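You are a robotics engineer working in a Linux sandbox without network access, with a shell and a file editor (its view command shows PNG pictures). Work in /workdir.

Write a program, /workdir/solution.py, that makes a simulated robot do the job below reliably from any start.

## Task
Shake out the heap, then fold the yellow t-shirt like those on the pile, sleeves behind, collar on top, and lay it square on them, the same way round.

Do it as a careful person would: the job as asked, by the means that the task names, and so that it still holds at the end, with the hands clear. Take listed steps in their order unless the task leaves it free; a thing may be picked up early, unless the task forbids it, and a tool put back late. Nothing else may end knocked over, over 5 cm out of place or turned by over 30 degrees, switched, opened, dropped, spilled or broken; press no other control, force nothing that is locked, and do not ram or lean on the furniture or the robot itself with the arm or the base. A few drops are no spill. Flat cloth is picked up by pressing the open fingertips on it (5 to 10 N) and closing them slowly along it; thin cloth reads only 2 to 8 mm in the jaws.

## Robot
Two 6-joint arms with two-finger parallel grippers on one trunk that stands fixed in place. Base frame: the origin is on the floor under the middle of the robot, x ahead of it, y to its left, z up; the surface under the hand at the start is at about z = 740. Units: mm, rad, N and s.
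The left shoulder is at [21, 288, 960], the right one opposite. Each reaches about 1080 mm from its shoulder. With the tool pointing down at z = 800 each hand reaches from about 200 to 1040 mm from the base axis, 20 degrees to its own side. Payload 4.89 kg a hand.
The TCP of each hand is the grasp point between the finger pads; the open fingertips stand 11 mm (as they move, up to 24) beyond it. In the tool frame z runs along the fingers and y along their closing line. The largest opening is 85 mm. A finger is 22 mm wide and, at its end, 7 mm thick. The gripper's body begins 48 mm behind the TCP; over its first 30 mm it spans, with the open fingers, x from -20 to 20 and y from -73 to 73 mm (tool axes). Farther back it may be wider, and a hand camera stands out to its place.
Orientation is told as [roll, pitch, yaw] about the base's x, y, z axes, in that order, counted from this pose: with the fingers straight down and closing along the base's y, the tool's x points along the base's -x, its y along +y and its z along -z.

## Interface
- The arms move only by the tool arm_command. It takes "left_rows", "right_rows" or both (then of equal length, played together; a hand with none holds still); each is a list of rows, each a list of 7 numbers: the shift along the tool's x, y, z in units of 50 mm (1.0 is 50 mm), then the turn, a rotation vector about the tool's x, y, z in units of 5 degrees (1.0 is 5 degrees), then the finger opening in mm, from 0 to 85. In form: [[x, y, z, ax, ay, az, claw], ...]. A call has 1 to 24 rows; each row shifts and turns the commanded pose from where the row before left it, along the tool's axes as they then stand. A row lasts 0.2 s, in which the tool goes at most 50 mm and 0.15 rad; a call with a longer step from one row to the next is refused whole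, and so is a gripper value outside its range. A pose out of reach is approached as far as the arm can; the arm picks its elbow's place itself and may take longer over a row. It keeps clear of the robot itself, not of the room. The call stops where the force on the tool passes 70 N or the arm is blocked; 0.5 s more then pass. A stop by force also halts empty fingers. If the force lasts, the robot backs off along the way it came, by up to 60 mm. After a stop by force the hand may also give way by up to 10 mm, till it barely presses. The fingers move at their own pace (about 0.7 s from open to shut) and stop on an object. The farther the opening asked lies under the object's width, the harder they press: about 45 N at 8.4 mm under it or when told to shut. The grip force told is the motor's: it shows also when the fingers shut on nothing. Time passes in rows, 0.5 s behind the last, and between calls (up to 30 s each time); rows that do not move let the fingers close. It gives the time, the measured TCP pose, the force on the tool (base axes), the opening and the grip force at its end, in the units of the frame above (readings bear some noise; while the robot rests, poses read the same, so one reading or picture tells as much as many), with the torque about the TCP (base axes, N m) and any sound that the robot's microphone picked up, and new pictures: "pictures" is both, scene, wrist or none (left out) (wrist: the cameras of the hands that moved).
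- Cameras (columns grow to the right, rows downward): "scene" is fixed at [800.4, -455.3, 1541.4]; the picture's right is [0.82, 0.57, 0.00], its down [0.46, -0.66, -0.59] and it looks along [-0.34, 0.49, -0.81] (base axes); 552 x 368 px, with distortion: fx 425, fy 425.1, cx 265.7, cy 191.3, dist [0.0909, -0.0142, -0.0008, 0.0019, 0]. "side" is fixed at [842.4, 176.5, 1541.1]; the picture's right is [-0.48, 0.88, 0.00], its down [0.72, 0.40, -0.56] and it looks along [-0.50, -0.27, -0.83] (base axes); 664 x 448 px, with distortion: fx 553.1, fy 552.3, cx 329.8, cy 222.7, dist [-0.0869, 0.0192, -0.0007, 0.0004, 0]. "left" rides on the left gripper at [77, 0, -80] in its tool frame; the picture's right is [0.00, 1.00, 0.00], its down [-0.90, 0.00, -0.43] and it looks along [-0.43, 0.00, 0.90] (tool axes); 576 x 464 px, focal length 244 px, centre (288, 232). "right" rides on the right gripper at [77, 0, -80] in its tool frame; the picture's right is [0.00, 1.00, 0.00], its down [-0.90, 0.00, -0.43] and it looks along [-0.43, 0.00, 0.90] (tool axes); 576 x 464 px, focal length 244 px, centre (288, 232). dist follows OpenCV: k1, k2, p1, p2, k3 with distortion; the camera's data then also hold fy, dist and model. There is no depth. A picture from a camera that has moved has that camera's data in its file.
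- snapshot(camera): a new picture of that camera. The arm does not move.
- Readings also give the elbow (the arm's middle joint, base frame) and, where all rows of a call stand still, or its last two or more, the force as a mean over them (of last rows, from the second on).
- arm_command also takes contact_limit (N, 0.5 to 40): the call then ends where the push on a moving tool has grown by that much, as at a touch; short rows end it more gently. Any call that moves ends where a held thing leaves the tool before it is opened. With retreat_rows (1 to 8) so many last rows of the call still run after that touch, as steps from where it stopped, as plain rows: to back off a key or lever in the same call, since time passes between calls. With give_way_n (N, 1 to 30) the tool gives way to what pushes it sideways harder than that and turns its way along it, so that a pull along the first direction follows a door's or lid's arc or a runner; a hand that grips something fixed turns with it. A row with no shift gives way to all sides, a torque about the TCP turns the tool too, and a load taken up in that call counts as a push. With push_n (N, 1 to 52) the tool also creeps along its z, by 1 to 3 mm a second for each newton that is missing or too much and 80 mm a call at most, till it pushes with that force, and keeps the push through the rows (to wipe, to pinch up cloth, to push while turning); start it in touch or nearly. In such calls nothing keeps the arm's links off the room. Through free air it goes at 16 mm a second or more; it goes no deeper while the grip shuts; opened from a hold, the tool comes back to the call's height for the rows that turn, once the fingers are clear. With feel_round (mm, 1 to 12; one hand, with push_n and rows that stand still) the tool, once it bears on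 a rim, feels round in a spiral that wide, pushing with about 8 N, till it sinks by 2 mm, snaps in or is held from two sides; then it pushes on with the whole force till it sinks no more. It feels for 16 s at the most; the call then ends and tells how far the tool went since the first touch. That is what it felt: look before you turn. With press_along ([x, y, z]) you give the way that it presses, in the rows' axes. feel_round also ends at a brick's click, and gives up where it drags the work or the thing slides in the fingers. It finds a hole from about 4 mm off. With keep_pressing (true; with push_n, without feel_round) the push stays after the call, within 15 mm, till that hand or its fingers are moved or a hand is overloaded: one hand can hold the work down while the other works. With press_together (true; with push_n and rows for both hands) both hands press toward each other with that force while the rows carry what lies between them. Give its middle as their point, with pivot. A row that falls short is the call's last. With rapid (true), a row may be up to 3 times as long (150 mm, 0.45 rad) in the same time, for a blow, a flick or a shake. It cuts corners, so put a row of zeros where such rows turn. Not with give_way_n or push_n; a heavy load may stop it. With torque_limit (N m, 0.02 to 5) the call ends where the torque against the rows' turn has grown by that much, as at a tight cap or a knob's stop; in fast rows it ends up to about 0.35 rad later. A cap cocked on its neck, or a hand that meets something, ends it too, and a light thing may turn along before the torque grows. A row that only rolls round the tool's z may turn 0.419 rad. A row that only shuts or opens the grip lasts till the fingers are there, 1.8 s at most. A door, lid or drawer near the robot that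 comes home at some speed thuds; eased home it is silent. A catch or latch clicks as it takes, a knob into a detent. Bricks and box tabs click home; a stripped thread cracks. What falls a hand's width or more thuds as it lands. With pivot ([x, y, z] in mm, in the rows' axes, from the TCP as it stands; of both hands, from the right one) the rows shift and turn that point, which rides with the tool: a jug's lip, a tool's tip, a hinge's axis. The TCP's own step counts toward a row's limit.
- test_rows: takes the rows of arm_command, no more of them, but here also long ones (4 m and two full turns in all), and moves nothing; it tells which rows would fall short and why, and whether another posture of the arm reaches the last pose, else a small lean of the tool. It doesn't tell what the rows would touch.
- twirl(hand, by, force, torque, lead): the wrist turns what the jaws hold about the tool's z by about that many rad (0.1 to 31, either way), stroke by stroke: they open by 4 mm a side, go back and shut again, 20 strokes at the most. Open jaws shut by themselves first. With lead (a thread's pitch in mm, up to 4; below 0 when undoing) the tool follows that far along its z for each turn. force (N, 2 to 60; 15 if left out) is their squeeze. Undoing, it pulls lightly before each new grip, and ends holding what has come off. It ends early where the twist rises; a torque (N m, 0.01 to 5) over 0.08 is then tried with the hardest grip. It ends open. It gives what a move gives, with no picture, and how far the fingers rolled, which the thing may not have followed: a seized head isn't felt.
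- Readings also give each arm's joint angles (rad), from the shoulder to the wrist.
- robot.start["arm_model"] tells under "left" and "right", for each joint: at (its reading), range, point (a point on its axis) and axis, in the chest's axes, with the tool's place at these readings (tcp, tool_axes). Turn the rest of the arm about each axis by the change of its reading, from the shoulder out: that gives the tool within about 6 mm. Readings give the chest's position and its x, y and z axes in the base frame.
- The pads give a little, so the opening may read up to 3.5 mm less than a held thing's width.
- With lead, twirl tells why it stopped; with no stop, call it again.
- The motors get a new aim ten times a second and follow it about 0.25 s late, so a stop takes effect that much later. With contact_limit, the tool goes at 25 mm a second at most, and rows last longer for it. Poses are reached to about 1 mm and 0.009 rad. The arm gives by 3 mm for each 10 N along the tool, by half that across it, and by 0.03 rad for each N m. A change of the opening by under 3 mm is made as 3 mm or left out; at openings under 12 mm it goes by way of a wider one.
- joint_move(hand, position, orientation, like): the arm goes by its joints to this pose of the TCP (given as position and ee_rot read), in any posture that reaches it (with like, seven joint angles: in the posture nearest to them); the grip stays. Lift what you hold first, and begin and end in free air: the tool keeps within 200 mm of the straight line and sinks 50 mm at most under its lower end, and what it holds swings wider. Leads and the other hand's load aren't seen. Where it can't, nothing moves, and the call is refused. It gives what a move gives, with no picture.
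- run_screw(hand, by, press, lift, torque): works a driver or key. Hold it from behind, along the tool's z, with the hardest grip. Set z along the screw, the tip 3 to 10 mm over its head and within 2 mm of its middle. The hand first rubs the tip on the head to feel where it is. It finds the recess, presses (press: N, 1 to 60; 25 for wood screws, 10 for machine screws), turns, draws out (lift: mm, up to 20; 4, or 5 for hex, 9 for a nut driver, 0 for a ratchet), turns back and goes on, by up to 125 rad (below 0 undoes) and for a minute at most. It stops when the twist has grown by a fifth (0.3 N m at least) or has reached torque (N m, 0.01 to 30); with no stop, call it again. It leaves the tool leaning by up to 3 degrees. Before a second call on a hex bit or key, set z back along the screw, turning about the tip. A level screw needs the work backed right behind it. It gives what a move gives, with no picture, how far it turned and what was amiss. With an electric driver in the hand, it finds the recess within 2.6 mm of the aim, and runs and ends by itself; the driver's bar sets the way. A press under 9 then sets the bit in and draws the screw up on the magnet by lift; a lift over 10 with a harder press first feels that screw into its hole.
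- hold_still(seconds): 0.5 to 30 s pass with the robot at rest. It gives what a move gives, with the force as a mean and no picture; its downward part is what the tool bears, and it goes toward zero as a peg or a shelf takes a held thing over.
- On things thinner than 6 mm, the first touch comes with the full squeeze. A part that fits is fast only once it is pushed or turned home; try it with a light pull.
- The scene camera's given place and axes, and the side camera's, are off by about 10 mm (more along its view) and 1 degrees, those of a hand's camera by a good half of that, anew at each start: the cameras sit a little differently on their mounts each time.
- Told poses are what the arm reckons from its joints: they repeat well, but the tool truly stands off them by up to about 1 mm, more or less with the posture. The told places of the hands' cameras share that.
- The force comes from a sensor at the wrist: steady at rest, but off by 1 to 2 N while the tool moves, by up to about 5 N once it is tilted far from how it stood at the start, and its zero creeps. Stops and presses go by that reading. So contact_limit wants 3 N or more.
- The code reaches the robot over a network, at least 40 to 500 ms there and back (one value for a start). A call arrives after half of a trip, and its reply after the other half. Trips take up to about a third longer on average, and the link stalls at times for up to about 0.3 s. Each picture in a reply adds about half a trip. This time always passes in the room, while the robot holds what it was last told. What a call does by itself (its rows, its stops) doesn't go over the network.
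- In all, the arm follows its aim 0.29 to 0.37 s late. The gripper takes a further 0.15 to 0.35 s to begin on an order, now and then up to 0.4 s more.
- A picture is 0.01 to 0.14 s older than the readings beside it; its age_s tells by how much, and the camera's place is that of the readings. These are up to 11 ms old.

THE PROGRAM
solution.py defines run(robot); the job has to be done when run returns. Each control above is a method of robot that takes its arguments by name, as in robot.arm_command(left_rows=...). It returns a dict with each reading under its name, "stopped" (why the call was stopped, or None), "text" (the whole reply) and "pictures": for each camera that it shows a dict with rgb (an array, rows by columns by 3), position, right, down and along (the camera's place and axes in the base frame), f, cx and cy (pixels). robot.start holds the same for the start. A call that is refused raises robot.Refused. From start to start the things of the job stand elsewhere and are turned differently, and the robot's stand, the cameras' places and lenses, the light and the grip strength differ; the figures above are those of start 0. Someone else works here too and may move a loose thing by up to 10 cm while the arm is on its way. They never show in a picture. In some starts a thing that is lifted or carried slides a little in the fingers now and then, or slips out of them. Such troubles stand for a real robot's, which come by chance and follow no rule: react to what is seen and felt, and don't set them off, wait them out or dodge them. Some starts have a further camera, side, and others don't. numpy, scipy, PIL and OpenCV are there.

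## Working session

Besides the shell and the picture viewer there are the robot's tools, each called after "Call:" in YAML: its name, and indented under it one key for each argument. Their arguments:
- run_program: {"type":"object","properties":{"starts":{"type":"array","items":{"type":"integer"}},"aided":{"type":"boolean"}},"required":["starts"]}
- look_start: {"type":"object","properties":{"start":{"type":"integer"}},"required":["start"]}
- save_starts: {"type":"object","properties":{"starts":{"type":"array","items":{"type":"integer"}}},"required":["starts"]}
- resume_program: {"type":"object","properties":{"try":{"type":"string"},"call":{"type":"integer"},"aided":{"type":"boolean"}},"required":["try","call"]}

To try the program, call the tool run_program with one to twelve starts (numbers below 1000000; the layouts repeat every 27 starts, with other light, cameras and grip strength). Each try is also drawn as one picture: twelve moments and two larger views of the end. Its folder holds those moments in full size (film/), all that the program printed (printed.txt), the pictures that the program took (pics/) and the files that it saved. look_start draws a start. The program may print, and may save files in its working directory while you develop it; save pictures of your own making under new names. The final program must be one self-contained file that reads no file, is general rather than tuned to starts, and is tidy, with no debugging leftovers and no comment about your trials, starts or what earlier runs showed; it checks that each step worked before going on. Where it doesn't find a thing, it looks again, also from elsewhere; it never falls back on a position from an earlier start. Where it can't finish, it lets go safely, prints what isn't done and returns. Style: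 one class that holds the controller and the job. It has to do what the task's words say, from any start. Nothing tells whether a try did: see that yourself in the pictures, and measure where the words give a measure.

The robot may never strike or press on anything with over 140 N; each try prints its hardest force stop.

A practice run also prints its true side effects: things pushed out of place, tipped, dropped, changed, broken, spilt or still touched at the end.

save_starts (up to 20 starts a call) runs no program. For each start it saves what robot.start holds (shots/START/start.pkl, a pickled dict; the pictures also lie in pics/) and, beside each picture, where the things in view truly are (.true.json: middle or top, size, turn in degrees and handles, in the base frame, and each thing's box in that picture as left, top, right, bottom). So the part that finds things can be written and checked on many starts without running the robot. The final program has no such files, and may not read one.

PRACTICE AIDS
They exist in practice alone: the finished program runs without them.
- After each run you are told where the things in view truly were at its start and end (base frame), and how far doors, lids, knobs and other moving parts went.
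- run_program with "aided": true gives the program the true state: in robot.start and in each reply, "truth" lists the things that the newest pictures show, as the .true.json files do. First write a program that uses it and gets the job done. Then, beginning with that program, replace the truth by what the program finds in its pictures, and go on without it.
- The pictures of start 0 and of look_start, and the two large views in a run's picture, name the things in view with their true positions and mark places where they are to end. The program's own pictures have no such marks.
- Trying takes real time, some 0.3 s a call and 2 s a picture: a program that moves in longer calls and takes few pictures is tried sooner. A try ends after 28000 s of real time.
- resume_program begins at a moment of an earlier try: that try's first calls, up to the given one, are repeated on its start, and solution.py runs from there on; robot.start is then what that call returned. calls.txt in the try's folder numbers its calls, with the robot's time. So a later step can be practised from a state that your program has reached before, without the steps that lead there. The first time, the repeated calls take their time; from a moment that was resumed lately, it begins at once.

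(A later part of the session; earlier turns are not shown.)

View /workdir/tmp/v.jpg

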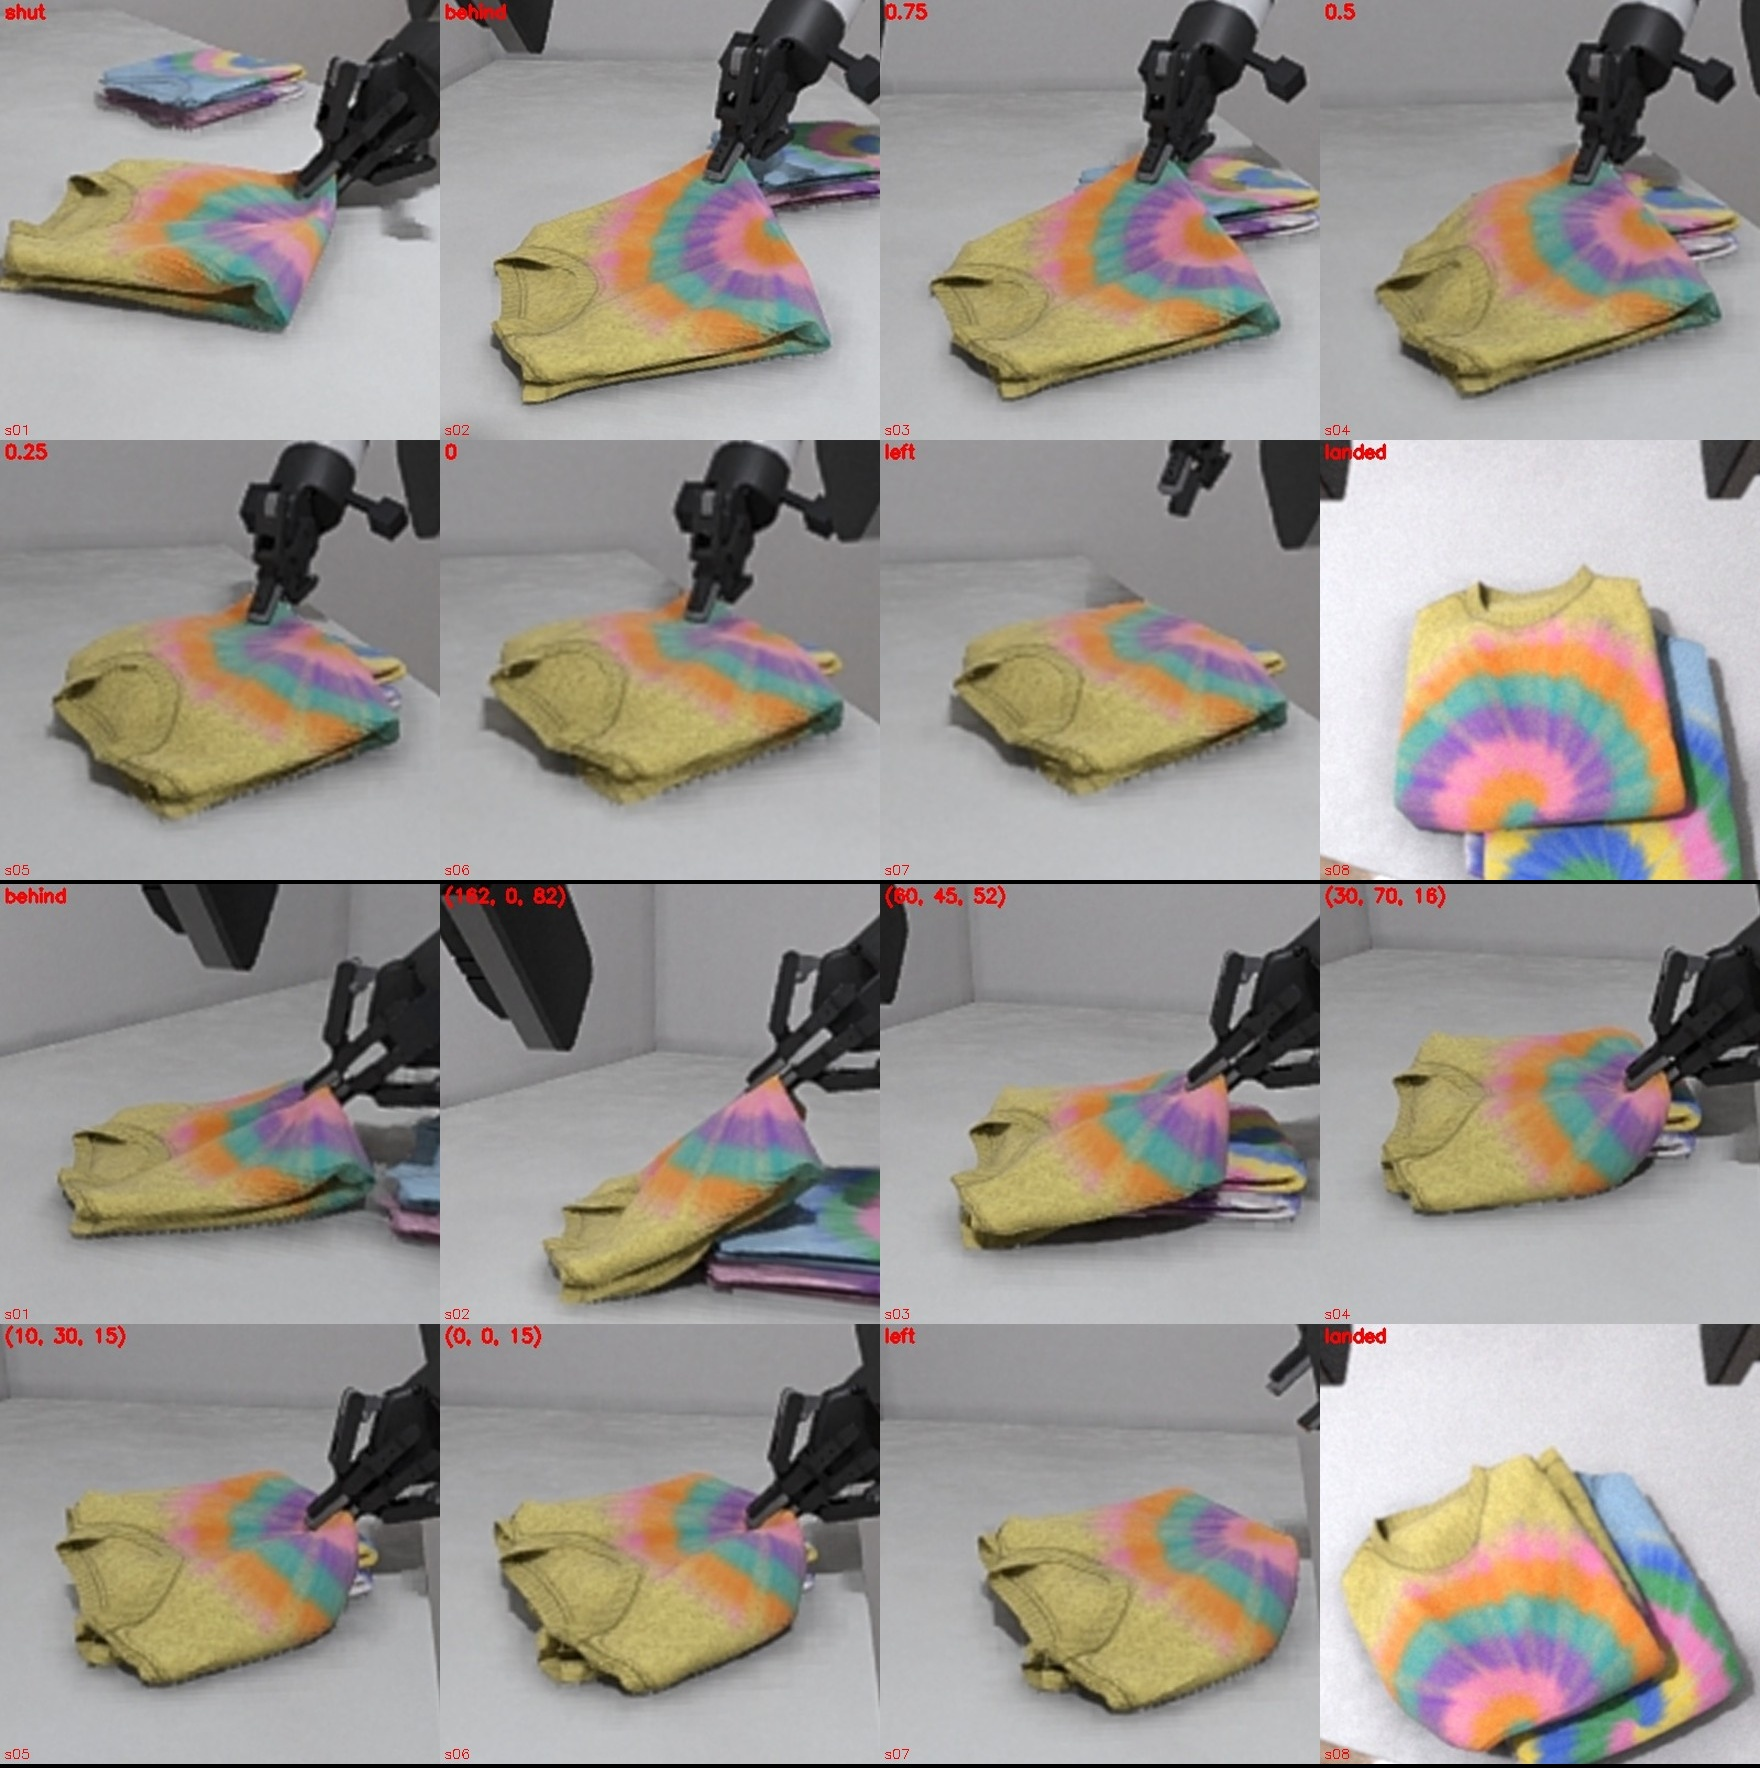

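```bash
cd /workdir; wc -l src/main.py dev/*.py; sed -n 1,420p src/main.py
```

```text
  1274 src/main.py
   111 dev/base.py
    43 dev/cal.py
     9 dev/e1.py
    16 dev/e2.py
    27 dev/e3.py
    95 dev/e4.py
    16 dev/e5.py
    16 dev/e6.py
    75 dev/exp.py
    62 dev/exp2.py
    32 dev/fitarm.py
    24 dev/fitarm2.py
    12 dev/fitarm3.py
    20 dev/fitarm4.py
    27 dev/fitarm5.py
    20 dev/kin.py
    80 dev/mock.py
    18 dev/mont.py
    13 dev/off.py
    28 dev/p1.py
    22 dev/p2.py
    19 dev/p3.py
    25 dev/t_vis.py
    30 dev/v10.py
    40 dev/v11.py
    21 dev/view.py
    63 dev/wrap.py
    34 dev/x1.py
    19 dev/x2.py
    26 dev/x3.py
    16 dev/x4.py
    21 dev/x5.py
  2354 total
"""Shake out a heaped T-shirt, fold it, and lay it on the pile of folded shirts.

Lengths are in mm and angles in rad.
A pose is [x, y, z, yaw, lean x, lean y, opening], told for the tips of the shut fingers.
A station is a pose with an eighth number: how far the hand may lean from it to stay in reach.
A track is the list of stations that one hand goes through.
A frame is [x, y, heading]; a shirt's frame lies mid-hem (or mid-fold) and heads for the collar.
"""
import itertools
import warnings

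import cv2
import numpy as np
from scipy import ndimage
from scipy.optimize import least_squares
from scipy.spatial.distance import cdist
from scipy.spatial.transform import Rotation

HANDS = ('left', 'right')
SIDE = {'left': 1, 'right': -1}
BASE = {hand: np.array([60.0, 420.0 * SIDE[hand], 960.0]) for hand in HANDS}
PARK = {hand: np.array([430.0, 560.0 * SIDE[hand], 1060, 0, 0, 0, 85]) for hand in HANDS}
UP = np.array([0.0, 0.0, 1.0])
POINTING_DOWN = np.diag([-1.0, 1.0, -1.0])
FINGERTIP = 24.0
HAND_BALLS = np.array([
    (0, 0, -16, 24), (0, 0, -49, 32), (0, 35, -84, 30), (0, -35, -84, 30), (77, 0, -109, 28),
    (-48, 0, -124, 26), (0, 0, -124, 44), (0, 0, -164, 44), (0, 0, -214, 46), (0, 0, -266, 48),
    (0, 0, -314, 46)], float)
LEANS = np.array([(0.0, 0.0)] + [
    (size * np.cos(turn), size * np.sin(turn))
    for size, count in ((0.2, 8), (0.4, 8), (0.6, 12), (0.85, 12), (1.1, 12))
    for turn in np.arange(count) * 2 * np.pi / count])
PRESSED, LANDING, FREE = 0.0, 0.45, 1.0
FINGERS_IN_PICTURE = np.array([
    (0, 335), (90, 325), (145, 262), (230, 262), (240, 330), (228, 392), (348, 392), (336, 330),
    (346, 262), (431, 262), (486, 325), (576, 335), (576, 464), (0, 464)])

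TABLE = 740.0
CRUISE = 140.0
CELL = 2.0
PALE_BAND = cv2.getStructuringElement(cv2.MORPH_ELLIPSE, (13, 13))

HALF_WIDTH = 154.0
LENGTH = 436.0
CUFF = np.array([320.0, 210.0])
HEM_EDGES = [[(110, HALF_WIDTH), (0, HALF_WIDTH), (0, -HALF_WIDTH), (110, -HALF_WIDTH)]]
BODY_EDGES = [[(220, HALF_WIDTH + 4), (0, HALF_WIDTH), (0, -HALF_WIDTH), (220, -HALF_WIDTH - 4)]]
FLAT_OUTLINE = [(0, HALF_WIDTH), CUFF, (LENGTH, 50), (LENGTH, -50), CUFF * (1, -1), (0, -HALF_WIDTH)]

JAW = 36.0
CORNER_INSET = 18.0
HEM_INSET = -2.0
CUFF_INSET = 8.0
SHOULDER_INSET = 10.0
SHOULDER_HOLD = 74.0
SHOULDER_LANDING = 10.0
CUFF_SPAN = 400.0
ARC = ((0.2, 0.26), (0.55, 0.3), (0.85, 0.13))
SWEEP = (45.0, 6.0, 0.0)
LAND_LEAN = 0.4
SOLO_COST = 5.0
SLIDE_COST = 5.0
SLIDE_PUSH = 4.0
SCOOP_JAW = 46.0
SCOOP_LEAN = 0.8
SCOOP_DEPTH = 50.0
SCOOP_HOLD = 38.0
SLANTS = np.array([(SCOOP_LEAN + more, aside) for more in (0, 0.15, 0.3, -0.15, -0.3, -0.45, -0.6)
                   for aside in (0, 0.12, -0.12, 0.25, -0.25, 0.4, -0.4)])
CLIMB = ((255, 16), (222, 62), (162, 88), (78, 78), (33, 48), (0, 16))
RETREAT = ((0, 20), (-17, 20), (-34, 20), (-50, 20), (-55, 120))
MAX_LAYS = 5
SHAKES = 3
SETTLE = 2.0


def wrap(angle):
    return (angle + np.pi) % (2 * np.pi) - np.pi


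def heading(vector):
    return np.arctan2(vector[..., 1], vector[..., 0])


def direction(angle):
    return np.stack([np.cos(angle), np.sin(angle)], -1)


def length(vector):
    return np.linalg.norm(vector, axis=-1)


def turned(points, angle):
    x, y = np.moveaxis(np.asarray(points, float), -1, 0)
    cos, sin = np.cos(angle), np.sin(angle)
    return np.stack([x * cos - y * sin, x * sin + y * cos], -1)


def to_world(frame, points):
    return frame[..., :2] + turned(points, frame[..., 2])


def to_frame(frame, points):
    return turned(points - frame[:2], -frame[2])


def dotted(lines, spacing):
    """Points about `spacing` apart along each of these polylines."""
    pieces = [np.linspace(a, b, int(length(b - a) / spacing) + 1, endpoint=False)
              for line in lines for a, b in zip(np.array(line[:-1]), np.array(line[1:]))]
    return np.vstack(pieces)


def grid_around(centre, reach, cell):
    steps = np.arange(-reach, reach, cell)
    return np.stack(np.meshgrid(centre[0] + steps, centre[1] + steps), -1)


def leaning(lean):
    return Rotation.from_rotvec(np.c_[lean[:, 1], -lean[:, 0], np.zeros(len(lean))])


def tool_axes(poses):
    yaw = Rotation.from_rotvec(np.outer(poses[:, 3], UP))
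    return (leaning(poses[:, 4:6]) * yaw).as_matrix() @ POINTING_DOWN


class ShirtFolder:
    """Drives the two arms and does the job."""

    def __init__(self, robot):
        self.robot = robot
        self.state = robot.start
        self.pose = {hand: PARK[hand].copy() for hand in HANDS}
        self.mounts = {hand: np.zeros(6) for hand in HANDS}
        self.edges = np.zeros((0, 3))
        self.walls = np.zeros((0, 3))
        self.pile = None
        self.shirt_place = None
        self.random = np.random.default_rng(0)
        self.read_poses()

    # ------------------------------------------------------------------ the arms and their room

    def arm(self, hand, poses):
        """For each pose: the arm's margin to its limits and the room, and balls that cover it."""
        base, side = BASE[hand], SIDE[hand]
        axes = tool_axes(poses)
        wrist = poses[:, :3] - (242 + FINGERTIP) * axes[:, :, 2]
        away = (wrist - base)[:, :2]
        swing = heading(away) + side * np.arcsin(np.minimum(134 / length(away), 1))
        outward = np.c_[direction(swing), np.zeros(len(poses))]
        across = np.cross(UP, outward)
        link = np.cross(axes[:, :, 2], across)
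        link /= length(link)[:, None]
        joint = wrist - 100 * link
        radius, rise = ((joint - base) * outward).sum(1), joint[:, 2] - base[2]
        span = np.hypot(radius, rise)
        bend = np.arccos(np.clip((425 ** 2 + span ** 2 - 392 ** 2) / (850 * span), -1, 1))
        pitch = (np.arctan2(rise, radius) + bend)[:, None]
        upper = 425 * (np.cos(pitch) * outward + np.sin(pitch) * UP)
        offset = side * across
        forearm, elbow = joint + 127 * offset, base + upper - 7 * offset
        centres = [poses[:, :3] + axes @ ball[:3] for ball in HAND_BALLS]
        centres += [joint, joint - 45 * link, joint + 63 * offset, forearm, forearm + 35 * offset]
        centres += [forearm + (elbow - forearm) * part for part in (0.2, 0.4, 0.6, 0.8, 1)]
        centres += [base - 138 * offset + upper * part for part in (0, 0.2, 0.4, 0.6, 0.8, 1)]
        sizes = np.r_[HAND_BALLS[:, 3], 48, 46, 46, 50, 48, 50, 54, 60, 60, 70, 90, 78, 72, 80, 92, 96]
        centres = np.stack(centres, 1)
        near, size = centres[:, :16], sizes[:16]
        roll = np.arctan2((axes[:, :, 1] * link).sum(1), -(axes[:, :, 0] * link).sum(1))
        floor = np.full(near.shape[:2], TABLE)
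        if self.pile:
            floor[self.from_pile(near[..., :2]) < size] = self.pile['top']
        margins = [
            802 - span, span - 215, radius - 178, 100 * (2.9 - abs(roll)),
            100 * (3.3 - abs(poses[:, 3] - swing)),
            (near[..., 0] - size - np.where(near[..., 2] < 900, 170, 65)).min(1),
            2 * (near[..., 2] - size - floor)[:, 2:].min(1)]
        for wall in self.walls:
            margins.append((wall[2] - 25 - centres[..., :2] @ wall[:2] - sizes).min(1))
        return np.min(margins, 0), np.dstack([centres, np.tile(sizes, (len(poses), 1))])

    @staticmethod
    def gaps(balls, others):
        """The clearance between each posture of one arm and each posture of the other."""
        a, b = balls.reshape(-1, 4), others.reshape(-1, 4)
        gaps = cdist(a[:, :3], b[:, :3]) - a[:, 3:] - b[:, 3]
        return gaps.reshape(len(balls), -1, len(others), others.shape[1]).min((1, 3))

    def margin(self, paths):
        """The least margin along these paths, to the limits, the room and the other arm."""
        count = len(next(iter(paths.values())))
        (margins, left), (others, right) = [
            self.arm(hand, paths.get(hand, np.tile(self.pose[hand], (count, 1)))) for hand in HANDS]
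        gap = min(self.gaps(a[None], b[None])[0, 0] for a, b in zip(left, right))
        return min(margins.min(), others.min(), gap)

    def from_edges(self, points):
        """How far these points lie inside the table's edges."""
        return (self.edges[:, 2] - points @ self.edges[:, :2].T).min(-1)

    def from_pile(self, points):
        """How far these points lie outside the pile."""
        size = self.pile['size']
        beyond = abs(to_frame(self.pile['frame'], points) - (size[0] / 2, 0)) - size / 2
        return length(np.maximum(beyond, 0)) + np.minimum(beyond.max(-1), 0)

    # ------------------------------------------------------------------ moving

    def read_poses(self):
        """Take the commanded poses from the readings."""
        for hand in HANDS:
            turn = Rotation.from_euler('xyz', self.state[hand + '_ee_rot'])
            fingers = -turn.apply(UP)
            tip = np.array(self.state[hand + '_position']) + FINGERTIP * fingers
            lean = fingers[:2] / np.sinc(np.arccos(min(-fingers[2], 1)) / np.pi)
            yaw = heading((leaning(lean[None]).inv() * turn).apply((1, 0, 0))[0])
            before = self.pose[hand][3]
            self.pose[hand] = np.r_[tip, before + wrap(yaw - before), lean, self.pose[hand][6]]

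    def holds(self, hand):
        return self.pose[hand][6] == 0 and 0.9 < self.state[hand + '_finger_gap'] < 40

    def command(self, paths, **options):
        """One call with a row for each pose. Tells whether it ran to its end."""
        for hand, path in paths.items():
            poses = np.vstack([self.pose[hand], path])
            axes = tool_axes(poses)
            back = axes[:-1].transpose(0, 2, 1)
            shifts = back @ np.diff(poses[:, :3] - FINGERTIP * axes[:, :, 2], axis=0)[..., None]
            turns = Rotation.from_matrix(back @ axes[1:]).as_rotvec()
            rows = np.c_[shifts[..., 0] / 50, np.degrees(turns) / 5, path[:, 6]]
            options[hand + '_rows'] = rows.tolist()
        self.state = self.robot.arm_command(**options)
        self.pose.update({hand: path[-1].copy() for hand, path in paths.items()})
        stopped = self.state['stopped'] or ''
        if not stopped and 'out of reach' not in self.state['text']:
            return True
        self.read_poses()
        if stopped and 'left the tool' not in stopped and 'as was asked' not in stopped:
            raise RuntimeError(stopped)
        return False

    def in_rows(self, ways, step, turn):
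        """Cut the hands' ways into rows that they play together."""
        ways = {hand: np.vstack([self.pose[hand], np.array(way)[:, :7]])
                for hand, way in ways.items()}
        moves = np.array([np.diff(way, axis=0) for way in ways.values()])
        turns = abs(moves[..., 3]) + length(moves[..., 4:6])
        counts = np.maximum(length(moves[..., :3]) / step, turns / turn).max(0).astype(int) + 1
        paths = {}
        for hand, way in ways.items():
            paths[hand] = np.vstack([np.linspace(np.r_[a[:6], b[6]], b, count + 1)[1:]
                                     for a, b, count in zip(way, way[1:], counts)])
        return paths

    def glide(self, ways, step=40, turn=0.14, **options):
        """Go through these poses. If cloth slips out on the way, the hands go on without it."""
        paths = self.in_rows(ways, step, turn)
        if self.margin(paths) < min(-14, self.margin({'left': self.pose['left'][None]}) - 2):
            raise RuntimeError('the way is not clear')
        setbacks = 0
        while len(next(iter(paths.values()))):
            part = {hand: path[:24] for hand, path in paths.items()}
            if self.command(part, **options):
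                paths = {hand: path[24:] for hand, path in paths.items()}
                continue
            if 'contact_limit' in options:
                return
            off = sum(length(part[hand][:, :3] - self.pose[hand][:3]) for hand in part)
            rest = {hand: path[off.argmin():] for hand, path in paths.items()}
            setbacks += 1
            if all(length(path[-1, :3] - self.pose[hand][:3]) < 3 * setbacks
                   for hand, path in paths.items()):
                return
            if setbacks > 6:
                raise RuntimeError('a pose was out of reach')
            if setbacks > 1:
                for hand, path in rest.items():
                    aside = self.pose[hand].copy()
                    aside[:4] += self.random.uniform((-15, -15, 0, -0.2), (15, 15, 20, 0.2))
                    rest[hand] = np.vstack([aside, path])
            paths = self.in_rows(rest, step, turn)

    @staticmethod
    def swing(hand, start, end):
        """Poses on an arc round the arm's base."""
        base, ends = BASE[hand][:2], []
        for pose in (start, end):
            angle = heading(pose[:2] - base)
            ends.append(np.r_[length(pose[:2] - base), angle, pose[2:4], turned(pose[4:6], -angle)])
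        way = np.linspace(*ends, 13)[1:]
        return np.c_[base + way[:, :1] * direction(way[:, 1]), way[:, 2:4],
                     turned(way[:, 4:6], way[:, 1]), np.full(len(way), end[6])]

    def routes(self, goal):
        """Routes for both hands: straight, by turns, by way of parking, then by random detours."""
        now = dict(self.pose)
        yield [now, goal]
        for hand in HANDS:
            yield [now, {**now, hand: goal[hand]}, goal]
        for first, second in itertools.product(HANDS, HANDS):
            yield [now, {**now, first: PARK[first]}, PARK, {**PARK, second: goal[second]}, goal]
        for _ in range(150):
            via = {}
            for hand in HANDS:
                via[hand] = self.swing(hand, now[hand], goal[hand])[self.random.integers(12)]
                via[hand][:6] += self.random.uniform(-1, 1, 6) * (120, 120, 0, 0.5, 0.3, 0.3)
                via[hand][2] += self.random.uniform(0, 150)
            yield [now, via, goal]

    def travel(self, goals):
        """Take the empty hands to these poses. A hand with no goal parks."""
        best = (-np.inf, None)
        for route in self.routes({**PARK, **{hand: pose[:7] for hand, pose in goals.items()}}):
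            legs = [{hand: self.swing(hand, a[hand], b[hand]) for hand in HANDS}
                    for a, b in zip(route, route[1:])]
            margin = min(self.margin(leg) for leg in legs)
            if margin > best[0] + 2:
                best = (margin, legs)
            if margin > -3:
                break
        for leg in best[1]:
            size = max(length((way[-1] - self.pose[hand])[:6] * (1, 1, 1, 250, 250, 250))
                       for hand, way in leg.items())
            every = 1 if size > 700 else 2 if size > 300 else 4
            self.glide({hand: way[every - 1::every] for hand, way in leg.items()}, 90, 0.35,
                       rapid=True)

    def pinch(self, plan):
        """Go to the plan's first stations and pinch up the cloth at its second ones."""
        self.travel({hand: track[0] for hand, track in plan.items()})
        self.glide({hand: track[[0, 1]] for hand, track in plan.items()})
        rows = {hand: np.tile(self.pose[hand], (4, 1)) for hand in plan}
        for path in rows.values():
            path[-1, 6] = 0
        self.command(rows, push_n=7)
        self.read_poses()
        for hand in plan:
            self.pose[hand][2] -= 2
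        if all(self.holds(hand) for hand in plan):
            return True
        self.glide({hand: [np.r_[self.pose[hand][:6], JAW]] for hand in plan})
        self.glide({hand: track[:1] for hand, track in plan.items()})
        return False

    def set_down(self, plan, step=35):
        """Carry the cloth through the plan; its last two stations wipe the held edge flat."""
        self.glide({hand: track[:-2] for hand, track in plan.items()}, step)
        held = all(self.holds(hand) for hand in plan)
        self.glide({hand: [np.r_[track[-3, :6], track[-2, 6]]] for hand, track in plan.items()})
        self.glide({hand: track[-2:-1] for hand, track in plan.items()}, 15)
        self.glide({hand: track[-1:] for hand, track in plan.items()})
        return held

    def slide(self, plan):
        """Press the fingertips on the cloth and take it along over the table."""
        self.travel({hand: track[0] for hand, track in plan.items()})
        self.glide({hand: track[1:2] for hand, track in plan.items()})
        paths = self.in_rows({hand: track[[1, 1, 1, 1, 2, 3, 4]] for hand, track in plan.items()},
                             30, 0.14)
        self.command({hand: path[:24] for hand, path in paths.items()}, push_n=SLIDE_PUSH)
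        self.read_poses()
        self.glide({hand: [self.pose[hand] + np.eye(7)[2] * CRUISE] for hand in plan})

    def let_go(self):
        """Lower whatever is held, open the hands and lift them clear."""
        self.read_poses()
        for opening, height in ((None, CRUISE), (JAW, None), (JAW, CRUISE)):
            ways = {}
            for hand in HANDS:
                pose = self.pose[hand].copy()
                if opening is None and self.holds(hand):
                    pose[2] = min(pose[2], TABLE + height)
                elif opening and height:
                    pose[2] = max(pose[2], TABLE + height)
                elif opening:
                    pose[6] = max(pose[6], opening)
                ways[hand] = [pose]
            try:
                self.command({hand: path[:24]
                              for hand, path in self.in_rows(ways, 30, 0.14).items()})
            except (RuntimeError, self.robot.Refused) as trouble:
                print('While letting go:', trouble)

    # ------------------------------------------------------------------ planning

    def postures(self, hand, track):
        """The ways that a hand may lean at each station, cheapest first, or None."""
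        track = track.copy()
        outward = heading(track[0, :2] - BASE[hand][:2])
        track[:, 3] += outward + wrap(track[0, 3] - outward) - track[0, 3]
        rolls = (abs(LEANS[:, 1]) < 1e-6) & (length(LEANS) < 0.7)
        station, lean = np.nonzero((track[:, 7:] > PRESSED) | rolls)
        poses = track[station, :7]
        poses[:, 4:6] += turned(LEANS[lean], poses[:, 3])
        margins, balls = self.arm(hand, poses)
        costs = (length(LEANS[lean]) / np.maximum(track[station, 7], 0.35)) ** 2
        costs += np.maximum(0, 1 - margins / 25)
        usable = (margins > 0) & (length(poses[:, 4:6]) < 1.2)
        choices = []
        for index in range(len(track)):
            found = np.flatnonzero(usable & (station == index))
            if not len(found):
                return None
            found = found[np.argsort(costs[found])[:16]]
            choices.append((costs[found], poses[found], balls[found]))
        return choices

    def pair_up(self, choices):
        """The cheapest postures, station by station, that keep the arms apart."""
        total, poses = 0, []
        for station in zip(*choices):
            costs, picks = station[0][0], [0] * len(station)
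            if len(station) == 2:
                (own, _, balls), (other, _, others) = station
                costs = own[:1] + other[:1]
                if self.gaps(balls[:1], others[:1])[0, 0] < 30:
```

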